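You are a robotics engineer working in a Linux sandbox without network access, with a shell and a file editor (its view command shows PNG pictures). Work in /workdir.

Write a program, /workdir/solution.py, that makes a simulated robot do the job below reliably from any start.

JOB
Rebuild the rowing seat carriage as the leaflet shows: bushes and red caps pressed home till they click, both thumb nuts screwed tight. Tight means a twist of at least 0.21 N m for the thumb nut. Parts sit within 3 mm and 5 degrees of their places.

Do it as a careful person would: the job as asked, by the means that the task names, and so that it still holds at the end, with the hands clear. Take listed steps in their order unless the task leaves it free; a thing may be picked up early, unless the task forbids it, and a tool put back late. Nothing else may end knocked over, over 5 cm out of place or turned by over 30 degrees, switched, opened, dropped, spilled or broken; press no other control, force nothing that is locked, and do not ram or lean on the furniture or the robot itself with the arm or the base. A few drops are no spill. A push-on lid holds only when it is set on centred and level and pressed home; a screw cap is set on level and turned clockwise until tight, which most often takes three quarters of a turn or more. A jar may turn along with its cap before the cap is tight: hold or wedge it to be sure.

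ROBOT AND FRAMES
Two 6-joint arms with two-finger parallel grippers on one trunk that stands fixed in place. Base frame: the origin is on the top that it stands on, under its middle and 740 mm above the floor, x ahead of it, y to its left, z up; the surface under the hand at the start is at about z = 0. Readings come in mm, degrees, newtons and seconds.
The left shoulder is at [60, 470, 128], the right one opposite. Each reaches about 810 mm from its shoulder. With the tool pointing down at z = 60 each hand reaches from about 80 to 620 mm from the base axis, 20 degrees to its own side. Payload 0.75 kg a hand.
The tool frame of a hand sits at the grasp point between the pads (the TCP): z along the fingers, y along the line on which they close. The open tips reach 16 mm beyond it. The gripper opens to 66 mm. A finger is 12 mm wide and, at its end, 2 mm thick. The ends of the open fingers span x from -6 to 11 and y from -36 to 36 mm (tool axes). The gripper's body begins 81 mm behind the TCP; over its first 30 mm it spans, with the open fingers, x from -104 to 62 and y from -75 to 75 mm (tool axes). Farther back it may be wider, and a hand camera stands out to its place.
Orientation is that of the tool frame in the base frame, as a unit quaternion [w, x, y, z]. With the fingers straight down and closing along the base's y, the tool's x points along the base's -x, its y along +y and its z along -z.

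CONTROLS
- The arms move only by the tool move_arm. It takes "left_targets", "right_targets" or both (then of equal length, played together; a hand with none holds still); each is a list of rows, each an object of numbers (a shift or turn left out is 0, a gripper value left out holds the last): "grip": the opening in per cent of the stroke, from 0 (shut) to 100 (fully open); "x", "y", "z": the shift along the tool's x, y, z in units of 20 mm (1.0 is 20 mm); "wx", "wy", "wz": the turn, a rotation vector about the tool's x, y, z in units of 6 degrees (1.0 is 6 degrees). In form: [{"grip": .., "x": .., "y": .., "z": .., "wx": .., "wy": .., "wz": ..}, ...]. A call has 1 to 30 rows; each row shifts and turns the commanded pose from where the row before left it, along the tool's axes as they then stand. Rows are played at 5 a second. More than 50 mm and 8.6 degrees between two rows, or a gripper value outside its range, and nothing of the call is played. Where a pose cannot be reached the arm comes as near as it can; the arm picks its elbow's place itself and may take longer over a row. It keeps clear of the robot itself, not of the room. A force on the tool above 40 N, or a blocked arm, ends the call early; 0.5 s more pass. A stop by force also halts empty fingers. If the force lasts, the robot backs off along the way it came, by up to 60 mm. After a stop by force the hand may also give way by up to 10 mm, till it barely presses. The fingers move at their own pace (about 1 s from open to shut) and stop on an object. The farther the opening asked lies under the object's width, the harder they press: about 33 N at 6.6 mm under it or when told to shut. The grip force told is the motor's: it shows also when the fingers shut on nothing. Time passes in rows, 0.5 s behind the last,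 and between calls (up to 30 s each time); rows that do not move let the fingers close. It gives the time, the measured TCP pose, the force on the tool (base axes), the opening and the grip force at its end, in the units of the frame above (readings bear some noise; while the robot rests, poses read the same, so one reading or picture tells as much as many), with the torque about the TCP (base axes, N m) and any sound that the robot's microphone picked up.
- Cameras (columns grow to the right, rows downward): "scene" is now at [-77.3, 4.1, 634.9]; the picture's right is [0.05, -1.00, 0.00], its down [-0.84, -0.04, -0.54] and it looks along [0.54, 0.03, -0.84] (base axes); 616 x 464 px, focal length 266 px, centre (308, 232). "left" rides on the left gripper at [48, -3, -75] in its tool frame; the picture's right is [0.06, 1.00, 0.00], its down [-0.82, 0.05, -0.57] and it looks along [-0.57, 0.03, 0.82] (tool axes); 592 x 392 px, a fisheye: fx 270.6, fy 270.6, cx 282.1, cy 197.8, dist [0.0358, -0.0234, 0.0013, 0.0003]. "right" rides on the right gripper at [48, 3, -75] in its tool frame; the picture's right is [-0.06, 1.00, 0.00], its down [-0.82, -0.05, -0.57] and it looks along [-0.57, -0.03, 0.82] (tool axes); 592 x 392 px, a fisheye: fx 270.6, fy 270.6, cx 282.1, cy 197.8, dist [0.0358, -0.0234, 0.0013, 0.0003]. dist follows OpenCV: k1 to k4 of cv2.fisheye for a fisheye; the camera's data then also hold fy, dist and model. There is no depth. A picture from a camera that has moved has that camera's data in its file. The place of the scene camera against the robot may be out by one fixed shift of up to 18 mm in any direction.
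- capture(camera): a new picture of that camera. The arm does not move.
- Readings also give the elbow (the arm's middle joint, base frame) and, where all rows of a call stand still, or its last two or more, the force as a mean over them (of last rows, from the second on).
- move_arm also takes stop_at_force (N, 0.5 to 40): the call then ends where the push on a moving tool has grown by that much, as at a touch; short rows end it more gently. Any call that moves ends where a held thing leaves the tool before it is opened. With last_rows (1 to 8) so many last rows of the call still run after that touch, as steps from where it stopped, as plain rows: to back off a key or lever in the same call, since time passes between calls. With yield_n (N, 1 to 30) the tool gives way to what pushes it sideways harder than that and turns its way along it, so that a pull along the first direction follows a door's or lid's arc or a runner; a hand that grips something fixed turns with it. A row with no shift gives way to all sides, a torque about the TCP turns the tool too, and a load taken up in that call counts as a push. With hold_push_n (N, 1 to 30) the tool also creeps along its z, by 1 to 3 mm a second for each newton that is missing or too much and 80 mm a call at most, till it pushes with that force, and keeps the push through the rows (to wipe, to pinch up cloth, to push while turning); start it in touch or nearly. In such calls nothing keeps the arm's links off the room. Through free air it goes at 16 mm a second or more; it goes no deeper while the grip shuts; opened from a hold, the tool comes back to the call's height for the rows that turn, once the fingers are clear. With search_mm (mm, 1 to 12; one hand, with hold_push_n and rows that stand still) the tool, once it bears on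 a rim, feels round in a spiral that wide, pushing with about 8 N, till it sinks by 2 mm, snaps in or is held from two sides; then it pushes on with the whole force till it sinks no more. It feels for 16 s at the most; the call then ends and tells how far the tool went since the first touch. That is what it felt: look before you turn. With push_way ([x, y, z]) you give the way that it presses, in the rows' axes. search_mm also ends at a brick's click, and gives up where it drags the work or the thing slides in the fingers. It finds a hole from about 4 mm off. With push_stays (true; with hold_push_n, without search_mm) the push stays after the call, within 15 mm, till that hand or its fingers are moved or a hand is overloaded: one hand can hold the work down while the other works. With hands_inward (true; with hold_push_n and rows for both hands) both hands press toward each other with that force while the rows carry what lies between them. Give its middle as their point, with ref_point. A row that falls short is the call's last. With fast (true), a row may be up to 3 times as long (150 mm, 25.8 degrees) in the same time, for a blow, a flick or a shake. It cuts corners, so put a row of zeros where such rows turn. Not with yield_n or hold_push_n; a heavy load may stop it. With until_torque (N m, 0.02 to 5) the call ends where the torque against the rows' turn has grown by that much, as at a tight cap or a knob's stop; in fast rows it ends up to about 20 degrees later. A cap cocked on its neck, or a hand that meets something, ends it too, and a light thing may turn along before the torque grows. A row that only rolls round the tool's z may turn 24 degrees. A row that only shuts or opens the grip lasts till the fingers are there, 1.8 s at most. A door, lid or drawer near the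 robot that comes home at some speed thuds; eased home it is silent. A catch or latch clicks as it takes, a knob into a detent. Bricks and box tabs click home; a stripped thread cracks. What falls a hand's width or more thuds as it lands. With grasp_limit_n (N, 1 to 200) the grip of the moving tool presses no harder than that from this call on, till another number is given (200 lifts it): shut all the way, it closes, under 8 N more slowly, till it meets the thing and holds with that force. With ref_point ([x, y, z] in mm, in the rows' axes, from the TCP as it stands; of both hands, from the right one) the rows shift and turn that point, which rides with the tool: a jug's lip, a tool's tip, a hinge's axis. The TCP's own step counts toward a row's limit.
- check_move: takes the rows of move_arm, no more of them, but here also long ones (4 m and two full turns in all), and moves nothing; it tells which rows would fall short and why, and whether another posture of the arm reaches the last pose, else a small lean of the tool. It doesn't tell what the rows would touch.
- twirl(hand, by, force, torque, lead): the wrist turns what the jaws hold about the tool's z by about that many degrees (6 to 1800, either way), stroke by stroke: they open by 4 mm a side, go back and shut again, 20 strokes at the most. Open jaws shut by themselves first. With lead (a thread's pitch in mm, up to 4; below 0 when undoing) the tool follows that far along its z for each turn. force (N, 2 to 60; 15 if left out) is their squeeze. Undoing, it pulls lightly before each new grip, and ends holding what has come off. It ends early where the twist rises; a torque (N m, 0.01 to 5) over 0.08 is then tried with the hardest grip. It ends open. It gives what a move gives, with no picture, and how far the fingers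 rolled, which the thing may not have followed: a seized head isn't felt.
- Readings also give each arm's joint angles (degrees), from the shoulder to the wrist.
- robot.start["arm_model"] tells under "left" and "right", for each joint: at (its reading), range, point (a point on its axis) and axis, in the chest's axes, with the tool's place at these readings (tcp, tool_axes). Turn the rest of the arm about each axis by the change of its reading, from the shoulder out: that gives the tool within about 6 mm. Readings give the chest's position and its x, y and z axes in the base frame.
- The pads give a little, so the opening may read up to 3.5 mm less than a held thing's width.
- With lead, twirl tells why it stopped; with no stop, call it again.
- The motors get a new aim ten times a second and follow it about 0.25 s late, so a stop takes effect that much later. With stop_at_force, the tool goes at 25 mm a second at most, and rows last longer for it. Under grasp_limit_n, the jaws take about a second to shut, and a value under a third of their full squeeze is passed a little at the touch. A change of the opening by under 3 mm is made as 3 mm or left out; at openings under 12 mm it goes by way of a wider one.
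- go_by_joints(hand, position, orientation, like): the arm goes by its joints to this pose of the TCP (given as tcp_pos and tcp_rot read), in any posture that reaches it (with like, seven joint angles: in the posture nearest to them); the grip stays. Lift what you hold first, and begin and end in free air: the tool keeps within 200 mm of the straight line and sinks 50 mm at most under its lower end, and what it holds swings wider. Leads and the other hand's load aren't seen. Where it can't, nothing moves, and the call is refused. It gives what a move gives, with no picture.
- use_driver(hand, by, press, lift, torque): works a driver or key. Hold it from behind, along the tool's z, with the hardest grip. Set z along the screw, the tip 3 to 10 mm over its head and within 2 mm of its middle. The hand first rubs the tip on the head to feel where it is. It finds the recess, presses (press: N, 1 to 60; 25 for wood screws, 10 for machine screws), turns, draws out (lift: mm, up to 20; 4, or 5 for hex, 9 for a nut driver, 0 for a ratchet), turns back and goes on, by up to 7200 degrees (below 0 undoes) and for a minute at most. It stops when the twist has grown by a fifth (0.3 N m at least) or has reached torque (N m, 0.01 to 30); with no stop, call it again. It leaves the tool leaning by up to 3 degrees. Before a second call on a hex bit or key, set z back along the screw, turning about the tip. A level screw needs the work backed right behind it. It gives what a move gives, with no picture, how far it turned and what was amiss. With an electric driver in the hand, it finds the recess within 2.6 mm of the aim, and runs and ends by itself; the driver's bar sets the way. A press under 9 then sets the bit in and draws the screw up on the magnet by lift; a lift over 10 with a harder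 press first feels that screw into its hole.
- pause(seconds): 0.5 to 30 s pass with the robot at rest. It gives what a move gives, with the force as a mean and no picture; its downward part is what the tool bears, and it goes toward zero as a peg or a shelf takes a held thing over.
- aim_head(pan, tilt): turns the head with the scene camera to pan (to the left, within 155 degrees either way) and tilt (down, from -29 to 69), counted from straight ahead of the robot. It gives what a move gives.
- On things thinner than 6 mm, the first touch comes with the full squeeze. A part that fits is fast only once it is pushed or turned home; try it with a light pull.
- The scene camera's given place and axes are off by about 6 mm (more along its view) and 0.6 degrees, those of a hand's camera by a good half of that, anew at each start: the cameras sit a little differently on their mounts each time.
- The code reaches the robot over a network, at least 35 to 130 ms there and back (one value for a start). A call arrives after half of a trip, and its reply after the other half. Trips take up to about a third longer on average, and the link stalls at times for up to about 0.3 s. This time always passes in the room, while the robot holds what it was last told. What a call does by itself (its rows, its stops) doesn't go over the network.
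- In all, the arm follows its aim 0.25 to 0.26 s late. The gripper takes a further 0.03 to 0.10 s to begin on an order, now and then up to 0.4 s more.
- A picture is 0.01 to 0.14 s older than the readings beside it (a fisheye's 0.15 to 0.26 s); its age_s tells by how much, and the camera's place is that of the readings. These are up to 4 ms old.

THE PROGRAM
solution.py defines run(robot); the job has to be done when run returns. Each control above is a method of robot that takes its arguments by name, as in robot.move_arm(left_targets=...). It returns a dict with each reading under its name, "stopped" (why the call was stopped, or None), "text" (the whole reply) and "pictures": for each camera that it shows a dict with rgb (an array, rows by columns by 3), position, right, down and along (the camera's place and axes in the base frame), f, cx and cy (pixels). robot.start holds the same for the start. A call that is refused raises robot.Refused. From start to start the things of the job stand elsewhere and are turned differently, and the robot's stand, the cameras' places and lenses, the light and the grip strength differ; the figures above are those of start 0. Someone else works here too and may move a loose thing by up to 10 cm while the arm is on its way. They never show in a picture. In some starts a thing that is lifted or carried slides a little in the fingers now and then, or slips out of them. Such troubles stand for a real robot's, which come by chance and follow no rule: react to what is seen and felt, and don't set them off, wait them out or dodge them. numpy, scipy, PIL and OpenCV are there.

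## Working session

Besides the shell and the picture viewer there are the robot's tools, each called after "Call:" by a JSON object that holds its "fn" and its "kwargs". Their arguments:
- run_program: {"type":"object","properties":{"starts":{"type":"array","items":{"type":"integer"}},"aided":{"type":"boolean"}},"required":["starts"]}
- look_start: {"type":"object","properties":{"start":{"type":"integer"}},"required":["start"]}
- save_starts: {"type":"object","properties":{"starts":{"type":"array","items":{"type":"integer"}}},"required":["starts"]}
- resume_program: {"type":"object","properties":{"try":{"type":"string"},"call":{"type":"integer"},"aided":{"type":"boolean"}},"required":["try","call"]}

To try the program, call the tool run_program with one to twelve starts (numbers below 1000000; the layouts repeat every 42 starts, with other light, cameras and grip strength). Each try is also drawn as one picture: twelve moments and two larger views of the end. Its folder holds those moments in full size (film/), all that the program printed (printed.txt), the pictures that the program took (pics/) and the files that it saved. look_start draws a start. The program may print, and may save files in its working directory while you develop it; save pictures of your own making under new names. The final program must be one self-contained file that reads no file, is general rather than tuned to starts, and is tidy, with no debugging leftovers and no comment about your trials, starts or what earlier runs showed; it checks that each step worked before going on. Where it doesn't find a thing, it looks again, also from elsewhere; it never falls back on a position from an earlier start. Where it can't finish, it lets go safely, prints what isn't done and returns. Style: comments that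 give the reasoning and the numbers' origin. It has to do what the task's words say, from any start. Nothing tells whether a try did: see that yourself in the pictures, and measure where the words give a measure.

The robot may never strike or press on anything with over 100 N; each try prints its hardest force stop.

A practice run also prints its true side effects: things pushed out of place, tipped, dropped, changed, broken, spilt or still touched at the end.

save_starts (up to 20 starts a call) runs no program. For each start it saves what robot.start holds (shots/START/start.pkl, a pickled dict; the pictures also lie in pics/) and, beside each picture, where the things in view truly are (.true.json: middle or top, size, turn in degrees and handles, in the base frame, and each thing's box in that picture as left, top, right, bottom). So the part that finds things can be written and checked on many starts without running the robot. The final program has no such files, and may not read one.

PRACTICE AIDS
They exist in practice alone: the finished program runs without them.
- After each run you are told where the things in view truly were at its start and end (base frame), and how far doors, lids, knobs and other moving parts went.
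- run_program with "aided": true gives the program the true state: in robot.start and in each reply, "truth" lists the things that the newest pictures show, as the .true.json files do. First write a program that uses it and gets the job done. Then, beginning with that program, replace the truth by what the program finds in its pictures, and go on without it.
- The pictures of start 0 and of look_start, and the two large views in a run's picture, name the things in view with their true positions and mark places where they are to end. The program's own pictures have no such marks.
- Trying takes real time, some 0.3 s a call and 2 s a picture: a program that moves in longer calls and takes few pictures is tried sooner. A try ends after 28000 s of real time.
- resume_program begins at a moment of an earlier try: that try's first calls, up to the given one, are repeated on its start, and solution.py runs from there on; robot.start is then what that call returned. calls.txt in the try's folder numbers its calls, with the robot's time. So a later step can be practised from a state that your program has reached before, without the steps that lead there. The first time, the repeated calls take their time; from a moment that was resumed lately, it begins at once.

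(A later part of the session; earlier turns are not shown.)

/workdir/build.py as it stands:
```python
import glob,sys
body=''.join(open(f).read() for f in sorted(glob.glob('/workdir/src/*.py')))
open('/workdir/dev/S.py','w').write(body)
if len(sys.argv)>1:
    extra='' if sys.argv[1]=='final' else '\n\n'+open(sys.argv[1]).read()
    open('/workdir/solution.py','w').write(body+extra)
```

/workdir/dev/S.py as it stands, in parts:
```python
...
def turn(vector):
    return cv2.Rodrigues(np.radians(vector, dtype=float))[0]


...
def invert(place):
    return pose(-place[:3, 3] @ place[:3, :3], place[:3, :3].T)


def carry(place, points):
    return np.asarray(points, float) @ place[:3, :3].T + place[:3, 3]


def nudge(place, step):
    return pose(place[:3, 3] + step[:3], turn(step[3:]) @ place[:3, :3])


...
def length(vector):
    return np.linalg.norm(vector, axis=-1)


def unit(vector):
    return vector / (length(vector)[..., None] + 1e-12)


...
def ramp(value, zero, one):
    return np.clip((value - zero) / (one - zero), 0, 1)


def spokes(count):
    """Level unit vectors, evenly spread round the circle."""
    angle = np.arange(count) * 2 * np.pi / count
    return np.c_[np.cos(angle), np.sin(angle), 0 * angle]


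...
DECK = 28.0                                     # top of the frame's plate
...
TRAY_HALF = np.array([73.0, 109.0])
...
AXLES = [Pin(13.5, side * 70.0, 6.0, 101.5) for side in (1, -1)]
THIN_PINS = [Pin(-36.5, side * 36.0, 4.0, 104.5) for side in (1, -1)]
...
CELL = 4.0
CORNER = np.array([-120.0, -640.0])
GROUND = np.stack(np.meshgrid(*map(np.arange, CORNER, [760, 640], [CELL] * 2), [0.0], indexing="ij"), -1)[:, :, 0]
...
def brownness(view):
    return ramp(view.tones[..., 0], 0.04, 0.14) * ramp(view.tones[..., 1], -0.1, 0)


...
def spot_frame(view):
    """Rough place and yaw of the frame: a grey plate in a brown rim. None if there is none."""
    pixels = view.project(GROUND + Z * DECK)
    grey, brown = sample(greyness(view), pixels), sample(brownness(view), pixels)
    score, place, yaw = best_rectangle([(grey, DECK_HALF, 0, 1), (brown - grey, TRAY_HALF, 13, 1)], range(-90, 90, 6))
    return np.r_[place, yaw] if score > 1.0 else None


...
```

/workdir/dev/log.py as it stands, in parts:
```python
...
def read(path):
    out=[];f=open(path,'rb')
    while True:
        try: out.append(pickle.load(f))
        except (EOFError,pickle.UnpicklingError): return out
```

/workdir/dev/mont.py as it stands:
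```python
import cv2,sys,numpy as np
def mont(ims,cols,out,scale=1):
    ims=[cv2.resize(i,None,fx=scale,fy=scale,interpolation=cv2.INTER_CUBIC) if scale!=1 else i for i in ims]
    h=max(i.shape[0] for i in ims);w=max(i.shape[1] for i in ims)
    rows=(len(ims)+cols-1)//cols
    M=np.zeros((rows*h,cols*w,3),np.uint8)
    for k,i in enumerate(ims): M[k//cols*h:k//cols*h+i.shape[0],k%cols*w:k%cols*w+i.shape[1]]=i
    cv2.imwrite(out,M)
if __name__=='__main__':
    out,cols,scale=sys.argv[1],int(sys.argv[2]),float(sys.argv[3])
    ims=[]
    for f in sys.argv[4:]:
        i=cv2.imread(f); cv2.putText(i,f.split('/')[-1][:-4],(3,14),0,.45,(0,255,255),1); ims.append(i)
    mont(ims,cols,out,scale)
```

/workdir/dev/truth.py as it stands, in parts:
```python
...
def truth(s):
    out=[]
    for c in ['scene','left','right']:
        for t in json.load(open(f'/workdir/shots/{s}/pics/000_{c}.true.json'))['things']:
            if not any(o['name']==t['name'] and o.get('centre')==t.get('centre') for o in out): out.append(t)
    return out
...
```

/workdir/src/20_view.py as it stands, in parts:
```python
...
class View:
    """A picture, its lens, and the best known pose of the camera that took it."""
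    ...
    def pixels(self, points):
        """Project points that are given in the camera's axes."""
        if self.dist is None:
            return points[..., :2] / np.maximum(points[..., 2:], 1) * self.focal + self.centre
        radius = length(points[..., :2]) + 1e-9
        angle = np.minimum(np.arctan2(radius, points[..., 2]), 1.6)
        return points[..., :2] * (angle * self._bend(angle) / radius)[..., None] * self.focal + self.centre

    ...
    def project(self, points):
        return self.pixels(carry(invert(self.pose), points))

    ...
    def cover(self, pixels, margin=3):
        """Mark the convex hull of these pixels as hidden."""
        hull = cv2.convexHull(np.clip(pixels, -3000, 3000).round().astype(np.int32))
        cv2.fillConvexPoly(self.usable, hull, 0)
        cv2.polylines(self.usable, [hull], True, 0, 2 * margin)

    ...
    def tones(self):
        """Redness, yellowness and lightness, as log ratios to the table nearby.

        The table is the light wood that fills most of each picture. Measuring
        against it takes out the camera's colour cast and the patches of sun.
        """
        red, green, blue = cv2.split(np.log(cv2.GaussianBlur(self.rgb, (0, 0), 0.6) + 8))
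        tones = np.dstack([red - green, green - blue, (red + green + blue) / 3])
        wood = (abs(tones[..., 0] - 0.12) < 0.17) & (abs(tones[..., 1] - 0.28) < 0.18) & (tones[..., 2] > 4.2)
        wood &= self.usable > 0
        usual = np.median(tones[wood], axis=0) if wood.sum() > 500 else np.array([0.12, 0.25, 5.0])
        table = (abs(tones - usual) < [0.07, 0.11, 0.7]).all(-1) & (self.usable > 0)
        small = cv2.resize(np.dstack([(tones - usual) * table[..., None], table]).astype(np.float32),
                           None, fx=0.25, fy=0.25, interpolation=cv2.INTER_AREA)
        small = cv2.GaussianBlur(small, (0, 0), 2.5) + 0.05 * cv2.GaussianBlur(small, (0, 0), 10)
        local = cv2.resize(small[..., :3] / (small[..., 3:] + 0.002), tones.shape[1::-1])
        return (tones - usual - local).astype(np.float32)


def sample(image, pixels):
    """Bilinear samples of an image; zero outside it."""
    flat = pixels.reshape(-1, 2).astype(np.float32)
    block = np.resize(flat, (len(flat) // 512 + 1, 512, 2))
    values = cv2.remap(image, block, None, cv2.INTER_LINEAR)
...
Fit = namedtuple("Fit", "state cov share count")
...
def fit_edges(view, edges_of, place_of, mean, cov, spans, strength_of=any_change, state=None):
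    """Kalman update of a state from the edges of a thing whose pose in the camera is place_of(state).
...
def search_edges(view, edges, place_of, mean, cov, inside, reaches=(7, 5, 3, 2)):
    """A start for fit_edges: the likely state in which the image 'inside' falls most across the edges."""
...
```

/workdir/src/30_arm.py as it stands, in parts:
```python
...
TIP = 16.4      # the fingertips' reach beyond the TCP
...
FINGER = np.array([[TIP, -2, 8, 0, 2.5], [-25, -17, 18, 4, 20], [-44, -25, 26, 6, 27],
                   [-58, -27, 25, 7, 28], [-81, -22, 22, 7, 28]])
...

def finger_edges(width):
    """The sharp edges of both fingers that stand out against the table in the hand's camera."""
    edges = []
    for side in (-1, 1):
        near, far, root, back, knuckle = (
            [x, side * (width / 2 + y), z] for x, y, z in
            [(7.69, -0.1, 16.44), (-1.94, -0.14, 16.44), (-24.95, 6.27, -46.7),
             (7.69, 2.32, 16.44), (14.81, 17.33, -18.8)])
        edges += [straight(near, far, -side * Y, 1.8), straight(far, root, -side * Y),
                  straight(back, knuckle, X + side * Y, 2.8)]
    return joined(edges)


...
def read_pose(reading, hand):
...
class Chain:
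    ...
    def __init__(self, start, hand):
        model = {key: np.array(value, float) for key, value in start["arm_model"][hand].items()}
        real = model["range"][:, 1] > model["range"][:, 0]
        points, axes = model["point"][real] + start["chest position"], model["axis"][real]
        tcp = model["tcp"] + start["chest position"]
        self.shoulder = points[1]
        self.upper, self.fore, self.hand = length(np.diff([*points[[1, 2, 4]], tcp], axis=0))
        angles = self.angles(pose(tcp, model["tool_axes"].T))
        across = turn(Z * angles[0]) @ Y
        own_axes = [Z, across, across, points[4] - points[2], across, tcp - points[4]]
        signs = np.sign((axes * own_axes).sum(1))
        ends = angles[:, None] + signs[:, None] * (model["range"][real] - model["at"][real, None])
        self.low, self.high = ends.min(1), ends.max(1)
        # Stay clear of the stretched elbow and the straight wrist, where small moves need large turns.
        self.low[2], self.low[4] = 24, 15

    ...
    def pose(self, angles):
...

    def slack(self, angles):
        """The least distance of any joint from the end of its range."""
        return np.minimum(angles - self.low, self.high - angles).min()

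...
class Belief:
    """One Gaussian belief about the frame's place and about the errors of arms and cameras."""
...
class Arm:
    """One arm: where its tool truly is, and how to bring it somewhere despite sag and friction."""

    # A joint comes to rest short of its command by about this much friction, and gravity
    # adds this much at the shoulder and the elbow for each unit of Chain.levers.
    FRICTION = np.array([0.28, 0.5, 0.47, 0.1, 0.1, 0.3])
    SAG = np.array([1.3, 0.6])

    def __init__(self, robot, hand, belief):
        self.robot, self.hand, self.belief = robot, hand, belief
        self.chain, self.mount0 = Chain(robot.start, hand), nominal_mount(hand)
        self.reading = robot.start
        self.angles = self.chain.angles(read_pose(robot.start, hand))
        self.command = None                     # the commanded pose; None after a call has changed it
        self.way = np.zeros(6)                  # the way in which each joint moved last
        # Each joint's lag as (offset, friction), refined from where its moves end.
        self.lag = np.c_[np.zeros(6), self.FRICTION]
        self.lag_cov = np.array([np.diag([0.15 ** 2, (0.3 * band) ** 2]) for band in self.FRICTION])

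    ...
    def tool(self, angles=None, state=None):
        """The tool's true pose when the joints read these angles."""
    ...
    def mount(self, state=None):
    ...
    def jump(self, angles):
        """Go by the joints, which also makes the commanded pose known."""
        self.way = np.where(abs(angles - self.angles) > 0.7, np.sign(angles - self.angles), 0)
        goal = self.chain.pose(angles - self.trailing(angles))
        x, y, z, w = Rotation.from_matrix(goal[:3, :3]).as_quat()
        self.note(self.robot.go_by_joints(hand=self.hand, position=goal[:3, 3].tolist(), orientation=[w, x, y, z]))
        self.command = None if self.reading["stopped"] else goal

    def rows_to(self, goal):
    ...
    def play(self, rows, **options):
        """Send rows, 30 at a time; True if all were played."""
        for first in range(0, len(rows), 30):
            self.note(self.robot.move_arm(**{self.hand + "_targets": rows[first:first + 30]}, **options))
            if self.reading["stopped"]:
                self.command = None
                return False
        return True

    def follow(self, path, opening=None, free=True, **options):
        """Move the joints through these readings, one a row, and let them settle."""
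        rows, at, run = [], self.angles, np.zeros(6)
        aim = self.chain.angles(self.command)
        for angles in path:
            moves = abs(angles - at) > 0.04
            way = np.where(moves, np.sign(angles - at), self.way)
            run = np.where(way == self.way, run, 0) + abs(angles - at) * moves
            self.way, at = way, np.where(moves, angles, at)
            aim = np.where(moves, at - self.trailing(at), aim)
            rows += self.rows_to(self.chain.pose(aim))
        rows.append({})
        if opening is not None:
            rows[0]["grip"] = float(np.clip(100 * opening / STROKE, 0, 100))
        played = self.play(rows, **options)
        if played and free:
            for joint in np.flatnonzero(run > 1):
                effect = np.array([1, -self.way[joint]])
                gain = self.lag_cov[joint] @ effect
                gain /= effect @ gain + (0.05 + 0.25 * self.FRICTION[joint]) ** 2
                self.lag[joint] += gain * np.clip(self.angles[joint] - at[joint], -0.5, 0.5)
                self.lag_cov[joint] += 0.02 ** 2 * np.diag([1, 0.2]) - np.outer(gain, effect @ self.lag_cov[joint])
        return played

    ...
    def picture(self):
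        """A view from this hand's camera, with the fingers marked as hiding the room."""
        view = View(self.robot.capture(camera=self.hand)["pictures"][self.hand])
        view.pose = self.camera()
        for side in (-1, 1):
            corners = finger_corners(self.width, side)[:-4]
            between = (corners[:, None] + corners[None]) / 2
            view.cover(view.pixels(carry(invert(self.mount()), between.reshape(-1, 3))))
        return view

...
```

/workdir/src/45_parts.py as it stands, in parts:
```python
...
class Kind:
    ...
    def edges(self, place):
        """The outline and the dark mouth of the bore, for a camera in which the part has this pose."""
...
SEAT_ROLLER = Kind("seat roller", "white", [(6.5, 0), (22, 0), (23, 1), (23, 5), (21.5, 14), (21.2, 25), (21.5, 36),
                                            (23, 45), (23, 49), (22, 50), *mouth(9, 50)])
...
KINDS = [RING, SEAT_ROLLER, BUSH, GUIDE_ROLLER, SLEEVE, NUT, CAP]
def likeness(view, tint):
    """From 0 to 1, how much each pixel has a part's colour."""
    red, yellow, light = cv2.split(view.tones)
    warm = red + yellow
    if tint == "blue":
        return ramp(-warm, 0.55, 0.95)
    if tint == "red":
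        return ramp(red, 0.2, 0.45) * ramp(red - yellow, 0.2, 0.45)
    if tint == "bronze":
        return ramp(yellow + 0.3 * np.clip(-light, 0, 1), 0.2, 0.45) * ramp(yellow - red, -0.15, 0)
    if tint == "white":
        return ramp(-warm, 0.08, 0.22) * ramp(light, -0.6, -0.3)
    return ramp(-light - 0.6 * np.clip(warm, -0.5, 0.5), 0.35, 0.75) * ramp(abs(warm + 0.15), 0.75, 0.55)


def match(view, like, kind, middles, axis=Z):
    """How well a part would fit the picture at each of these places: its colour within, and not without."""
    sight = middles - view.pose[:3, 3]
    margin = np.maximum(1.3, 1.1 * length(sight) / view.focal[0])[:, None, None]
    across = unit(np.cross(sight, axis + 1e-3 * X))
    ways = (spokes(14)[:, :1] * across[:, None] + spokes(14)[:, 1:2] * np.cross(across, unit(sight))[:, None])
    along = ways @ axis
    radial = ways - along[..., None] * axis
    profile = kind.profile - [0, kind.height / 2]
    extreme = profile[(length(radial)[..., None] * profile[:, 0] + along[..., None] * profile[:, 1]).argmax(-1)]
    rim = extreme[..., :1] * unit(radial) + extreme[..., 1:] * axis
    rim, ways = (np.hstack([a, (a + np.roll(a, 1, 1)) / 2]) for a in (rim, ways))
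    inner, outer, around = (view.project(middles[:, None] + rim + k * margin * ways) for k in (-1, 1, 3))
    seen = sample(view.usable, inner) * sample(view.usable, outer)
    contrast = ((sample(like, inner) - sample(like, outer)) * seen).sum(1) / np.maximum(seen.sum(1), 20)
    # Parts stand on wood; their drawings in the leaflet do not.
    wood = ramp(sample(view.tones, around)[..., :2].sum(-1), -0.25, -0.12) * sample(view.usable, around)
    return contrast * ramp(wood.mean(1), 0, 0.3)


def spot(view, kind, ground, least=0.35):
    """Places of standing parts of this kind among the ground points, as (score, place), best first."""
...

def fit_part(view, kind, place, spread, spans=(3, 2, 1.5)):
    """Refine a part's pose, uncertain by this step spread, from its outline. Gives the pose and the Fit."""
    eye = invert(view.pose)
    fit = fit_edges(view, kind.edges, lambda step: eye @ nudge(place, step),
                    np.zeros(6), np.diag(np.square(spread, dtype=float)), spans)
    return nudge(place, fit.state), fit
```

View /workdir/tmp/b.png

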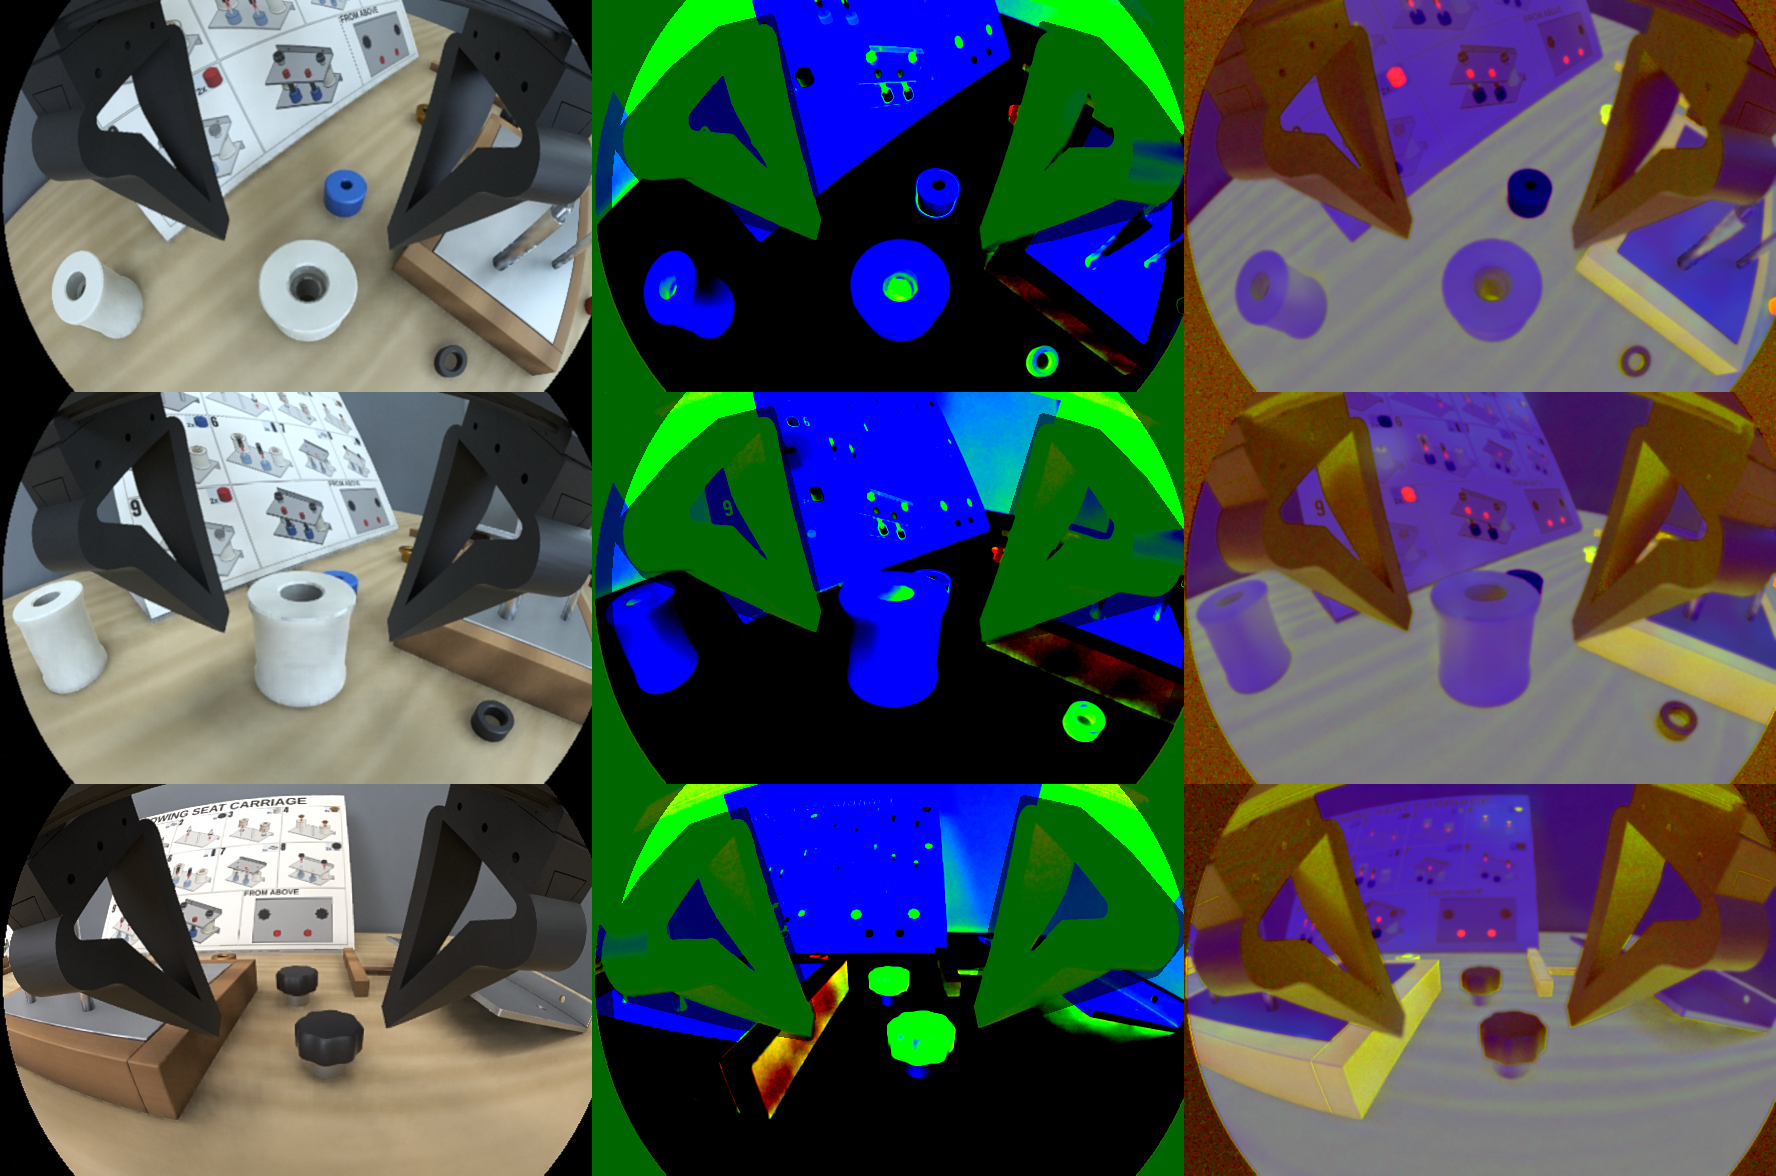

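```bash
cd /workdir; python3 - <<'E'
def sub(f,a,b):
    s=open(f).read(); assert a in s,(f,a); open(f,'w').write(s.replace(a,b))
sub('src/20_view.py',"""        table = (abs(tones - usual) < [0.07, 0.11, 0.7]).all(-1) & (self.usable > 0)
""","""        table = (abs(tones - usual) < [0.07, 0.11, 0.7]).all(-1) & (self.usable > 0)
        table &= abs((tones - usual)[..., :2].sum(-1)) < 0.13
""")
sub('src/20_view.py',"""        small = cv2.GaussianBlur(small, (0, 0), 2.5) + 0.05 * cv2.GaussianBlur(small, (0, 0), 10)
        local = cv2.resize(small[..., :3] / (small[..., 3:] + 0.002), tones.shape[1::-1])
        return (tones - usual - local).astype(np.float32)
""","""        wide = cv2.GaussianBlur(small, (0, 0), 10)
        near = cv2.GaussianBlur(small, (0, 0), 2.5) + 0.1 * wide
        local = np.dstack([wide[..., :2] / (wide[..., 3:] + 0.02), near[..., 2] / (near[..., 3] + 0.002)])
        return (tones - usual - cv2.resize(local, tones.shape[1::-1])).astype(np.float32)
""")
sub('src/45_parts.py',"    margin = np.maximum(1.3, 1.1 * length(sight) / view.focal[0])[:, None, None]\n",
"""    # The margin is a pixel, or the change in size that 8 mm of error in range would make.
    margin = np.maximum(1.1 * length(sight) / view.focal[0], 1 + 8 * kind.radius / length(sight) / 2)[:, None, None]
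""")
sub('src/45_parts.py',"return ramp(-warm, 0.08, 0.22) * ramp(light, -0.6, -0.3)","return ramp(-warm, 0.06, 0.18) * ramp(light, -0.6, -0.3) * ramp(-warm, 1.0, 0.8)")
sub('src/45_parts.py',s_old:=open('src/45_parts.py').read().split("def fit_part")[1],'''(view, eye, kind, place, spread, spans=(3, 2, 1.5), search=False):
    """Refine a part's pose, uncertain by this spread of steps, for a camera at the pose eye. Gives pose and Fit."""
    def place_of(step):
        return invert(eye) @ nudge(place, step)

    mean, cov = np.zeros(6), np.diag(np.square(spread, dtype=float))
    start = mean
    if search:
        start = search_edges(view, kind.edges(place_of(mean)), place_of, mean, cov, likeness(view, kind.tint))
    # A knob's flutes repeat every 45 degrees, so it is tried at three turns.
    fit = max((fit_edges(view, kind.edges, place_of, mean, cov, spans, state=start + np.r_[0, 0, 0, yaw * place[:3, 2]])
               for yaw in ((0, -15, 15) if kind.flutes else (0,))), key=lambda fit: fit.share)
    return nudge(place, fit.state), fit
''')
sub('src/30_arm.py',"""            view.cover(view.pixels(carry(invert(self.mount()), between.reshape(-1, 3))))
""","""            pixels = view.pixels(carry(invert(self.mount()), between.reshape(-1, 3)))
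            # The fingers' roots and the gripper's body fill the picture's lower corners.
            view.cover(np.vstack([pixels, view.centre + [side * 300, 200], [pixels[pixels[:, 1].argmax(), 0], 400]]))
""")
sub('src/30_arm.py',"self.low[2], self.low[4] = 24, 15","self.low[2], self.low[4] = 14, 12")
sub('src/30_arm.py',"SAG = np.array([1.3, 0.6])","SAG = np.array([1.1, 0.48])")
sub('src/30_arm.py',"FRICTION = np.array([0.28, 0.5, 0.47, 0.1, 0.1, 0.3])","FRICTION = np.array([0.26, 0.5, 0.38, 0.15, 0.08, 0.25])")
sub('src/30_arm.py','''def finger_edges(width):''','''def gripper_points(width):
    """Points on the fingers and the gripper's body, dense enough that no pin fits between them."""
    points = []
    for z in np.arange(TIP, -81, -7.5):
        x0, x1, inner, outer = (np.interp(-z, -FINGER[:, 0], FINGER[:, column]) for column in range(1, 5))
        points += [[x, side * (width / 2 + y), z] for side in (-1, 1)
                   for x in np.linspace(x0, x1, int((x1 - x0) / 13) + 2)
                   for y in np.linspace(inner, outer, int((outer - inner) / 13) + 2)]
    # The rail, the two cameras and the wrist.
    for xs, ys, zs in (((-22, 0, 22), np.linspace(-75, 75, 7), (-81, -111)), ((38, 62), (-15, 15), (-68, -100)),
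                       ((-104, -80, -55), (-35, 0, 35), (-92, -135)), ((-40, 40), (-40, 40), (-160, -220))):
        points += [[x, y, z] for x in xs for y in ys for z in zs]
    return np.array(points, float)


def leaning(yaw, tilt=0.0):
    """Tool axes for fingers that point down, tilted toward the heading yaw, and close across it."""
    return turn(Z * yaw) @ turn(Y * (180 - tilt))


def finger_edges(width):''')
sub('src/30_arm.py','''    def slack(self, angles):''','''    def drawn_in(self, tool):
        """The level shift toward the shoulder that brings a pose within reach."""
        wrist = tool[:3, 3] - self.hand * tool[:3, 2] - self.shoulder
        reach = (self.upper + self.fore) * np.cos(np.radians(self.low[2] / 2 + 2))
        return -unit(wrist * [1, 1, 0]) * max(length(wrist[:2]) - np.sqrt(max(reach ** 2 - wrist[2] ** 2, 0)), 0)

    def slack(self, angles):''')
sub('src/30_arm.py','''            if self.reading["stopped"]:
                self.command = None
                return False
        return True
''','''            if self.reading["stopped"] or "hold_push_n" in options:
                # After a stop the robot takes the measured pose for its command.
                self.command, self.sure = read_pose(self.reading, self.hand), False
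            if self.reading["stopped"]:
                return False
        return True
''')
sub('src/30_arm.py','''        self.command = None if self.reading["stopped"] else goal
''','''        self.command, self.sure = goal, True
''')
sub('src/30_arm.py','''        self.command = None                     # the commanded pose; None after a call has changed it
''','''        self.command = read_pose(robot.start, hand)     # the commanded pose, which rows are relative to,
        self.sure = False                               # and whether it is known exactly
''')
sub('src/30_arm.py',"if played and free:","if played and free and self.sure:")
E
cat > src/50_room.py <<'E'


# ------------------------------------------------------------------ what stands where

class Part:
    def __init__(self, kind, place, score=1.0):
        self.kind, self.place, self.score = kind, place, score

    @property
    def middle(self):
        return carry(self.place, Z * self.kind.height / 2)


def box_distance(points, low, high):
    beyond = np.maximum(low - points, points - high)
    return length(np.maximum(beyond, 0)) + np.minimum(beyond.max(-1), 0)


def post_distance(points, radius, height):
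    beyond = np.stack([length(points[..., :2]) - radius, np.maximum(points[..., 2] - height, -points[..., 2])], -1)
    return length(np.maximum(beyond, 0)) + np.minimum(beyond.max(-1), 0)


def box_corners(low, high):
    return np.array(np.meshgrid(*zip(low, high))).reshape(3, -1).T


class Room:
    """The loose parts, the work so far, and a map of how high anything else on the table may be."""

    LEVEL = 5.0
    CEILING = 300.0

    def __init__(self, belief):
        self.belief = belief
        self.loose = []         # Parts, in the base's axes
        self.fitted = []        # Parts, in the frame's axes
        self.plate = None       # the side plate's pose while it is not in the hand
        self.heights = np.full(GROUND.shape[:2], self.CEILING)
        self.field = None

    def boxes(self):
        found = [(self.belief.frame(), np.r_[-TRAY_HALF, 0], np.r_[TRAY_HALF, DECK])]
        return found + [(self.plate, *box) for box in PLATE_BOXES if self.plate is not None]

    def posts(self, skip=None):
        frame = self.belief.frame()
        return ([(frame @ pose([pin.x, pin.y, 0]), pin.radius, pin.top) for pin in AXLES + THIN_PINS if pin is not skip]
                + [(frame @ part.place, part.kind.radius, part.kind.height) for part in self.fitted]
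                + [(part.place, part.kind.radius, part.kind.height) for part in self.loose if part is not skip])

    def carve(self, view, doubt, reach=np.inf):
        """Lower the map wherever this view sees the table through the air above a cell.

        doubt is how far, in pixels, the view's aim may be off.
        """
        red, yellow, light = cv2.split(cv2.GaussianBlur(view.tones, (0, 0), 0.8))
        table = ((abs(red) < 0.085) & (abs(yellow) < 0.17) & (abs(red + yellow) < 0.17) & (light > -1.1))
        table = table.astype(np.uint8)
        if self.field is None:
            self.clear_beyond_table(view, table)
        # What has a model of its own is not mapped.
        shapes = [carry(place, box_corners(low, high)) for place, low, high in self.boxes()]
        shapes += [carry(place, np.vstack([radius * spokes(10), radius * spokes(10) + height * Z]))
                   for place, radius, height in self.posts()]
        for points in shapes:
            if (carry(invert(view.pose), points)[:, 2] > 0).all():
                hull = cv2.convexHull(view.project((points[:, None] + points) / 2).reshape(-1, 2).astype(np.int32))
                cv2.fillConvexPoly(table, hull, 1)
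                cv2.polylines(table, [hull], True, 1, 2 * doubt + 4)
        table = cv2.morphologyEx(table, cv2.MORPH_CLOSE, np.ones((3, 3)))
        table = cv2.erode(table * view.usable, cv2.getStructuringElement(cv2.MORPH_ELLIPSE, (2 * doubt + 1,) * 2))
        cells = np.nonzero((self.heights > 0) & (length(GROUND - view.pose[:3, 3]) < reach))
        points, heights = GROUND[cells], self.heights[cells]
        for level in np.arange(0, min(self.CEILING, view.pose[2, 3] - 20), self.LEVEL):
            open_cells = np.flatnonzero(heights > level)
            if len(open_cells):
                heights[open_cells[sample(table, view.project(points[open_cells] + Z * level)) > 0.5]] = level
        self.heights[cells] = heights
        layers = [np.full(self.heights.shape, 99, np.float32)]
        for level in np.arange(0, self.CEILING + 1, self.LEVEL):
            free = (self.heights <= level).astype(np.uint8)
            aside = CELL * (cv2.distanceTransform(free, cv2.DIST_L2, 3) - cv2.distanceTransform(1 - free, cv2.DIST_L2, 3))
            layers.append(np.minimum(np.clip(aside, -20, 99), np.maximum(layers[-1], -self.LEVEL) + self.LEVEL))
        self.field = np.array(layers[1:])

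    def clear_beyond_table(self, view, table):
        """The floor and the wall are no obstacles, though they do not look like the table."""
        top = cv2.morphologyEx((sample(table, view.project(GROUND)) > 0).astype(np.uint8), cv2.MORPH_OPEN, np.ones((7, 7)))
        cv2.fillConvexPoly(top, cv2.convexHull(cv2.findNonZero(top)), 1)
        self.top = cv2.erode(top, np.ones((5, 5)), borderValue=1) > 0
        self.heights[~self.top] = 0

    def clearance(self, points, skip=None):
        """Distance of each point from everything but the table, up to 40 mm."""
        cells = np.clip(((points[..., :2] - CORNER) / CELL).round().astype(int), 0, np.array(GROUND.shape[:2]) - 1)
        levels = np.clip(points[..., 2] // self.LEVEL, 0, len(self.field) - 1).astype(int)
        least = np.minimum(self.field[levels, cells[..., 0], cells[..., 1]], 40)
        low, high = points.reshape(-1, 3).min(0), points.reshape(-1, 3).max(0)
        for place, *corners in self.boxes():
            least = np.minimum(least, box_distance(carry(invert(place), points), *corners))
        for place, radius, height in self.posts(skip):
            if box_distance(place[:3, 3], low, high) < 40 + radius + height:
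                least = np.minimum(least, post_distance(carry(invert(place), points), radius, height))
        return least

    def notice(self, view, reach=np.inf):
        """Bring the list of loose parts up to date with what this view shows."""
        eye, frame = view.pose[:3, 3], invert(self.belief.frame())
        ground = GROUND[length(GROUND - eye) < reach]
        ground = ground[(abs(carry(frame, ground)[:, :2]) > TRAY_HALF - 4).any(1)]
        found = sorted((Part(kind, pose(place), score) for kind in KINDS for score, place in spot(view, kind, ground)),
                       key=lambda part: -part.score)
        seen = []
        for part in found:
            if all(length(part.middle[:2] - other.middle[:2]) > part.kind.radius + other.kind.radius for other in seen):
                seen.append(part)

        def still_possible(part):
            if any(length(part.middle[:2] - other.middle[:2]) < (30 if part.kind is other.kind else 18) for other in seen):
                return False
            around = part.middle + (part.kind.radius + 12) * spokes(8)
            return length(part.middle - eye) > reach - 30 or sample(view.usable, view.project(around)).min() < 0.5

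        self.loose = seen + [part for part in self.loose if still_possible(part)]


PLATE_BOXES = [(np.array([-59.0, -95, 0]), np.array([59.0, 95, 3])), (np.array([56.0, -95, 0]), np.array([59.0, 95, 22]))]
E
python3 build.py; cat > dev/t16.py <<'E'
from replay import *
from mont import mont
from truth import truth
import time
ims=[]
for run,s in(('008',0),('008',2),('008',3),('008',6),('011',1)):
    L=read(f'runs/{run}_start{s}/log.pkl'); v=View([r for n,k,r in L if n=='capture' and k['camera']=='scene'][0]['pictures']['scene'])
    b=Belief(); b.mean[b.at['frame']]=spot_frame(v); room=Room(b); t=time.time(); room.notice(v); t1=time.time(); room.carve(v,3); print(s,t1-t,time.time()-t1)
    T=truth(s); o=[]
    for p in room.loose:
        n=min(T,key=lambda t:length(np.array(t['centre'])-p.middle)); d=length(np.array(n['centre'])-p.middle)
        o.append(f"{p.kind.name.split()[-1] if p.kind is not SEAT_ROLLER else 'seat'} {p.score:.2f} "+(f"{d:.0f}" if n['name']==p.kind.name and d<30 else f"FALSE{p.middle[:2]}"))
    print(', '.join(o))
    im=cv2.applyColorMap(np.clip(room.heights*2,0,255).astype(np.uint8)[::-1,::-1],cv2.COLORMAP_TURBO); ims.append(im)
mont(ims,3,'tmp/a.png',2)
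E
python3 dev/t16.py
```

```text
0 1.5800807476043701 0.16011834144592285
sleeve 1.00 15, cap 0.99 3, sleeve 0.99 11, nut 0.98 5, ring 0.98 10, ring 0.98 10, nut 0.98 7, bush 0.98 17, bush 0.96 10, cap 0.96 7, roller 0.94 12, roller 0.94 13, roller 0.67 FALSE[425.5 424. ], seat 0.67 19, seat 0.61 13, ring 0.60 FALSE[420.  450.5], roller 0.58 FALSE[489.75 436.  ], nut 0.58 FALSE[397.   435.25], ring 0.57 FALSE[438.5  495.25], ring 0.56 FALSE[753.75 184.75], sleeve 0.53 FALSE[461.5  468.75], nut 0.52 FALSE[ 309.5  -438.25], bush 0.49 FALSE[487.25 623.25], seat 0.48 FALSE[650.5 554.5], seat 0.46 FALSE[558.5  553.75], bush 0.46 FALSE[474.5 500. ], bush 0.45 FALSE[516.   556.75], nut 0.43 FALSE[ 470.25 -428.75], seat 0.43 FALSE[ 324.   -368.75], seat 0.43 FALSE[556.   120.75], nut 0.42 FALSE[400.   475.25], bush 0.42 FALSE[400.75 520.75], bush 0.40 FALSE[384.   595.25], bush 0.40 FALSE[461.5 377.5], seat 0.39 FALSE[ 563.   -270.25], seat 0.38 FALSE[545.5 608. ]
2 1.074223279953003 0.10736799240112305
cap 0.99 18, nut 0.99 18, cap 0.98 15, nut 0.97 17, bush 0.96 18, ring 0.95 17, bush 0.95 17, ring 0.94 17, roller 0.91 16, sleeve 0.91 18, roller 0.88 17, sleeve 0.85 17, seat 0.71 23, sleeve 0.60 FALSE[315.25 582.5 ], roller 0.59 FALSE[339.25 402.5 ], ring 0.59 FALSE[375.25 475.25], ring 0.57 FALSE[328.75 541.5 ], ring 0.56 FALSE[348.75 472.  ], seat 0.56 15, sleeve 0.50 FALSE[402.25 635.25], sleeve 0.50 FALSE[353.5 358.5], bush 0.49 FALSE[416.   540.75], bush 0.49 FALSE[423.25 621.75], seat 0.47 FALSE[376.75 393.75], nut 0.46 FALSE[ 456. -404.], bush 0.45 FALSE[301.5  551.25], seat 0.43 FALSE[465.75 522.5 ], nut 0.42 FALSE[656.75 457.75], bush 0.42 FALSE[305.5 377.5], bush 0.41 FALSE[332. 492.], bush 0.40 FALSE[137.5 625.5], seat 0.38 FALSE[558.5 504. ], seat 0.38 FALSE[480.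   104.75], seat 0.37 FALSE[ 488. -276.]
3 1.4707536697387695 0.14447784423828125
cap 1.00 12, nut 0.99 8, ring 0.99 8, ring 0.99 10, sleeve 0.98 13, nut 0.98 12, sleeve 0.98 11, cap 0.97 13, bush 0.95 14, roller 0.93 9, roller 0.92 11, bush 0.86 15, seat 0.74 13, ring 0.71 FALSE[420.   444.75], ring 0.70 FALSE[416.75 224.75], seat 0.70 13, ring 0.66 FALSE[365.5  202.25], sleeve 0.64 FALSE[404.75 426.25], roller 0.62 FALSE[485.75 429.  ], sleeve 0.59 FALSE[404.   612.75], ring 0.58 FALSE[745.75 524.75], ring 0.58 FALSE[468.75 395.25], seat 0.54 FALSE[559.  553.5], seat 0.50 FALSE[643.   552.75], nut 0.49 FALSE[442.25 476.75], bush 0.47 FALSE[483.  617.5], nut 0.47 FALSE[743.25  86.25], bush 0.46 FALSE[507.25 560.  ], bush 0.46 FALSE[467.25 496.  ], bush 0.46 FALSE[383.25 573.5 ], nut 0.46 FALSE[409.75 476.  ], seat 0.45 FALSE[570.5   39.25], bush 0.45 FALSE[412. 576.], seat 0.43 FALSE[542.5  605.75], seat 0.41 FALSE[ 567.25 -344.  ]
6 0.958040714263916 0.1445908546447754
cap 0.99 14, sleeve 0.98 8, sleeve 0.98 8, ring 0.97 11, bush 0.97 22, nut 0.97 10, bush 0.96 18, ring 0.95 13, nut 0.95 8, roller 0.93 9, roller 0.90 18, cap 0.88 19, roller 0.66 FALSE[428.75 421.5 ], ring 0.65 FALSE[428.75 449.5 ], ring 0.59 FALSE[ 717.75 -566.5 ], sleeve 0.58 FALSE[ 654.25 -562.5 ], roller 0.58 FALSE[494.25 433.5 ], nut 0.57 FALSE[ 689.5 -561.5], seat 0.56 12, ring 0.56 FALSE[465.5 396. ], ring 0.55 FALSE[438.25 492.  ], bush 0.53 FALSE[491.25 623.25], seat 0.53 25, sleeve 0.50 FALSE[332.75 127.25], bush 0.50 FALSE[388.   579.25], seat 0.48 FALSE[656.75 552.75], bush 0.46 FALSE[398.25 620.75], seat 0.46 FALSE[564.75 555.25], seat 0.45 FALSE[ 568.   -279.25], nut 0.44 FALSE[ 348.   -561.75], bush 0.44 FALSE[513.5  567.25], bush 0.39 FALSE[404.   516.75], seat 0.37 FALSE[ 177.75 -395.25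]
1 1.2032592296600342 0.1524214744567871
cap 0.99 10, sleeve 0.99 13, nut 0.98 11, bush 0.97 10, ring 0.97 12, cap 0.96 9, ring 0.95 11, nut 0.95 12, bush 0.93 11, roller 0.92 12, roller 0.89 11, sleeve 0.79 9, roller 0.62 FALSE[416.75 323.25], ring 0.58 FALSE[509.   143.25], seat 0.58 15, seat 0.56 7, ring 0.55 FALSE[684.75  63.25], sleeve 0.55 FALSE[342.5 328. ], ring 0.54 FALSE[ 684. -480.], nut 0.53 FALSE[180.75 602.5 ], sleeve 0.53 FALSE[  16.   -631.25], sleeve 0.51 FALSE[380.   371.25], bush 0.51 FALSE[330.5 514.5], seat 0.51 FALSE[490.25 454.25], nut 0.48 FALSE[345.75 376.  ], bush 0.47 FALSE[404. 392.], bush 0.45 FALSE[440.   444.75], bush 0.45 FALSE[394.25 277.5 ], nut 0.45 FALSE[ 468.  -549.5], seat 0.44 FALSE[381.5 548. ], seat 0.44 FALSE[584. 456.], bush 0.42 FALSE[321.5 476. ], seat 0.42 FALSE[500.   22.5], bush 0.41 FALSE[331.   276.75], seat 0.35 FALSE[ 499.25 -357.5 ]/workdir/dev/S.py:879: RuntimeWarning: overflow encountered in multiply
  aside = CELL * (cv2.distanceTransform(free, cv2.DIST_L2, 3) - cv2.distanceTransform(1 - free, cv2.DIST_L2, 3))
```

View /workdir/tmp/a.png

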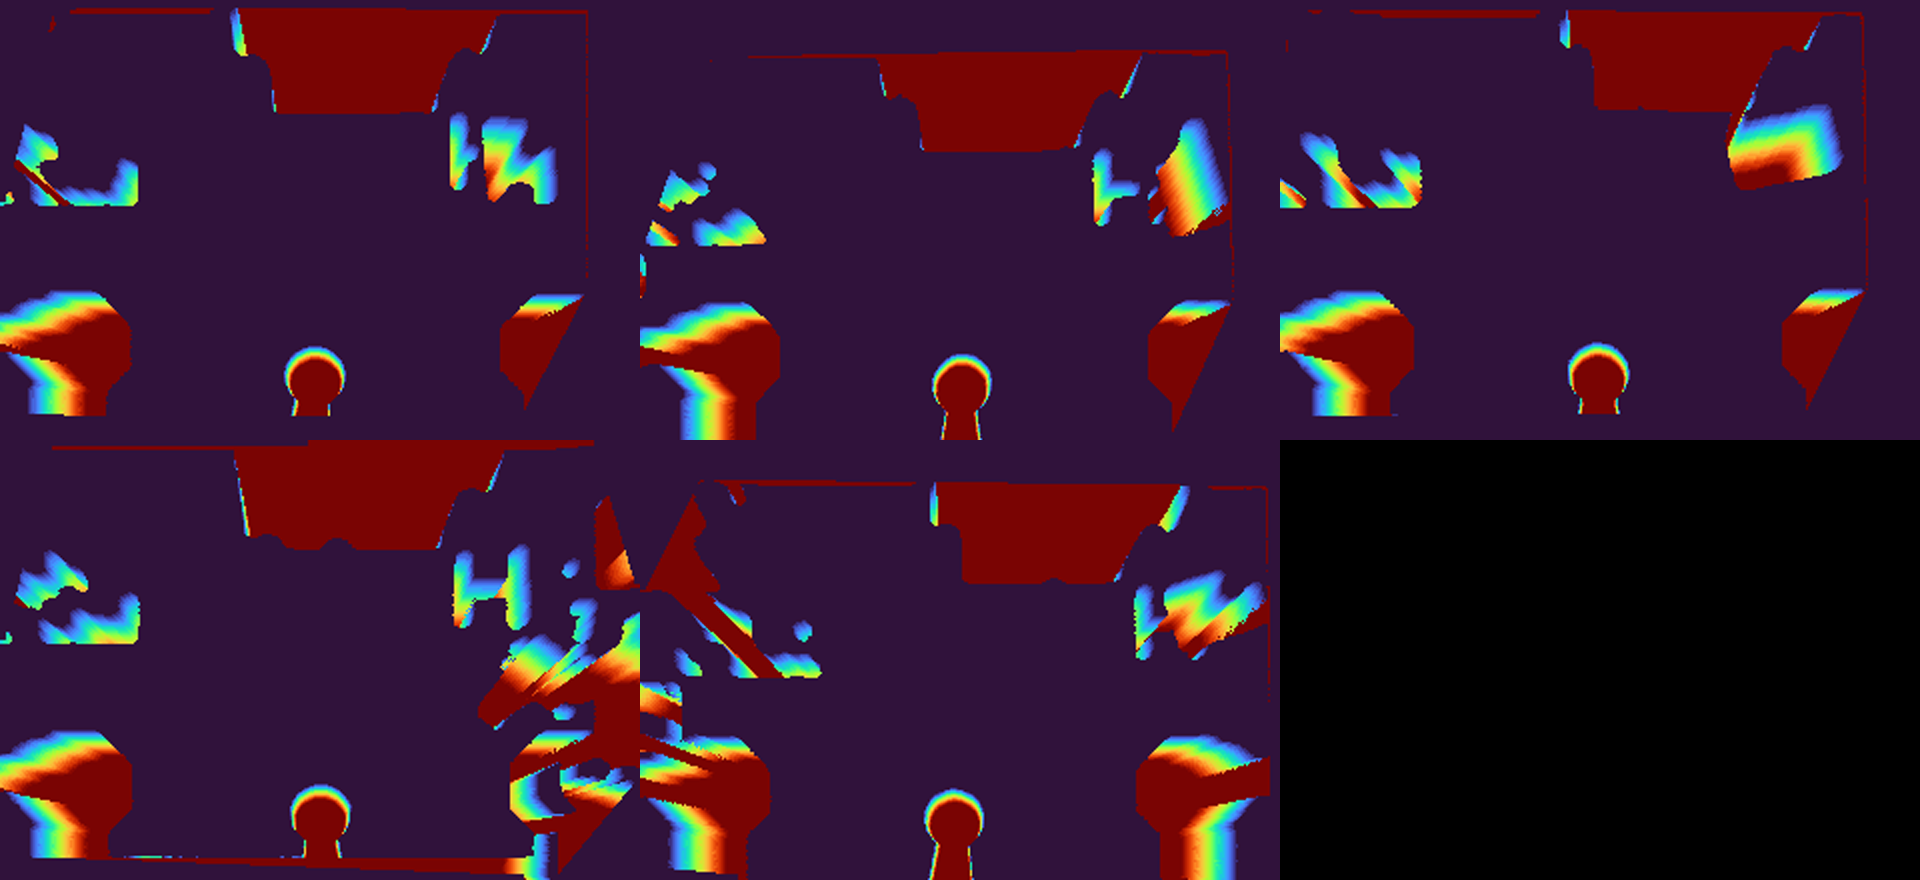

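```bash
cd /workdir; cat > dev/t17.py <<'E'
from replay import *
from mont import mont
ims=[]
for run,s in(('008',2),('008',6)):
    L=read(f'runs/{run}_start{s}/log.pkl'); v=View([r for n,k,r in L if n=='capture' and k['camera']=='scene'][0]['pictures']['scene'])
    c=lambda a:a[130:330,60:560]
    ims+=[c(v.rgb[:,:,::-1]).astype(np.uint8),c(np.dstack([likeness(v,'white'),brownness(v),0*v.usable])*255).astype(np.uint8)]
    ims+=[c(cv2.applyColorMap(np.clip(128+v.tones[...,k]*g,0,255).astype(np.uint8),cv2.COLORMAP_TURBO)) for k,g in((0,500),(2,150))]
mont(ims,2,'tmp/a.png',1.9)
E
python3 dev/t17.py
```

```text
(no output)
```

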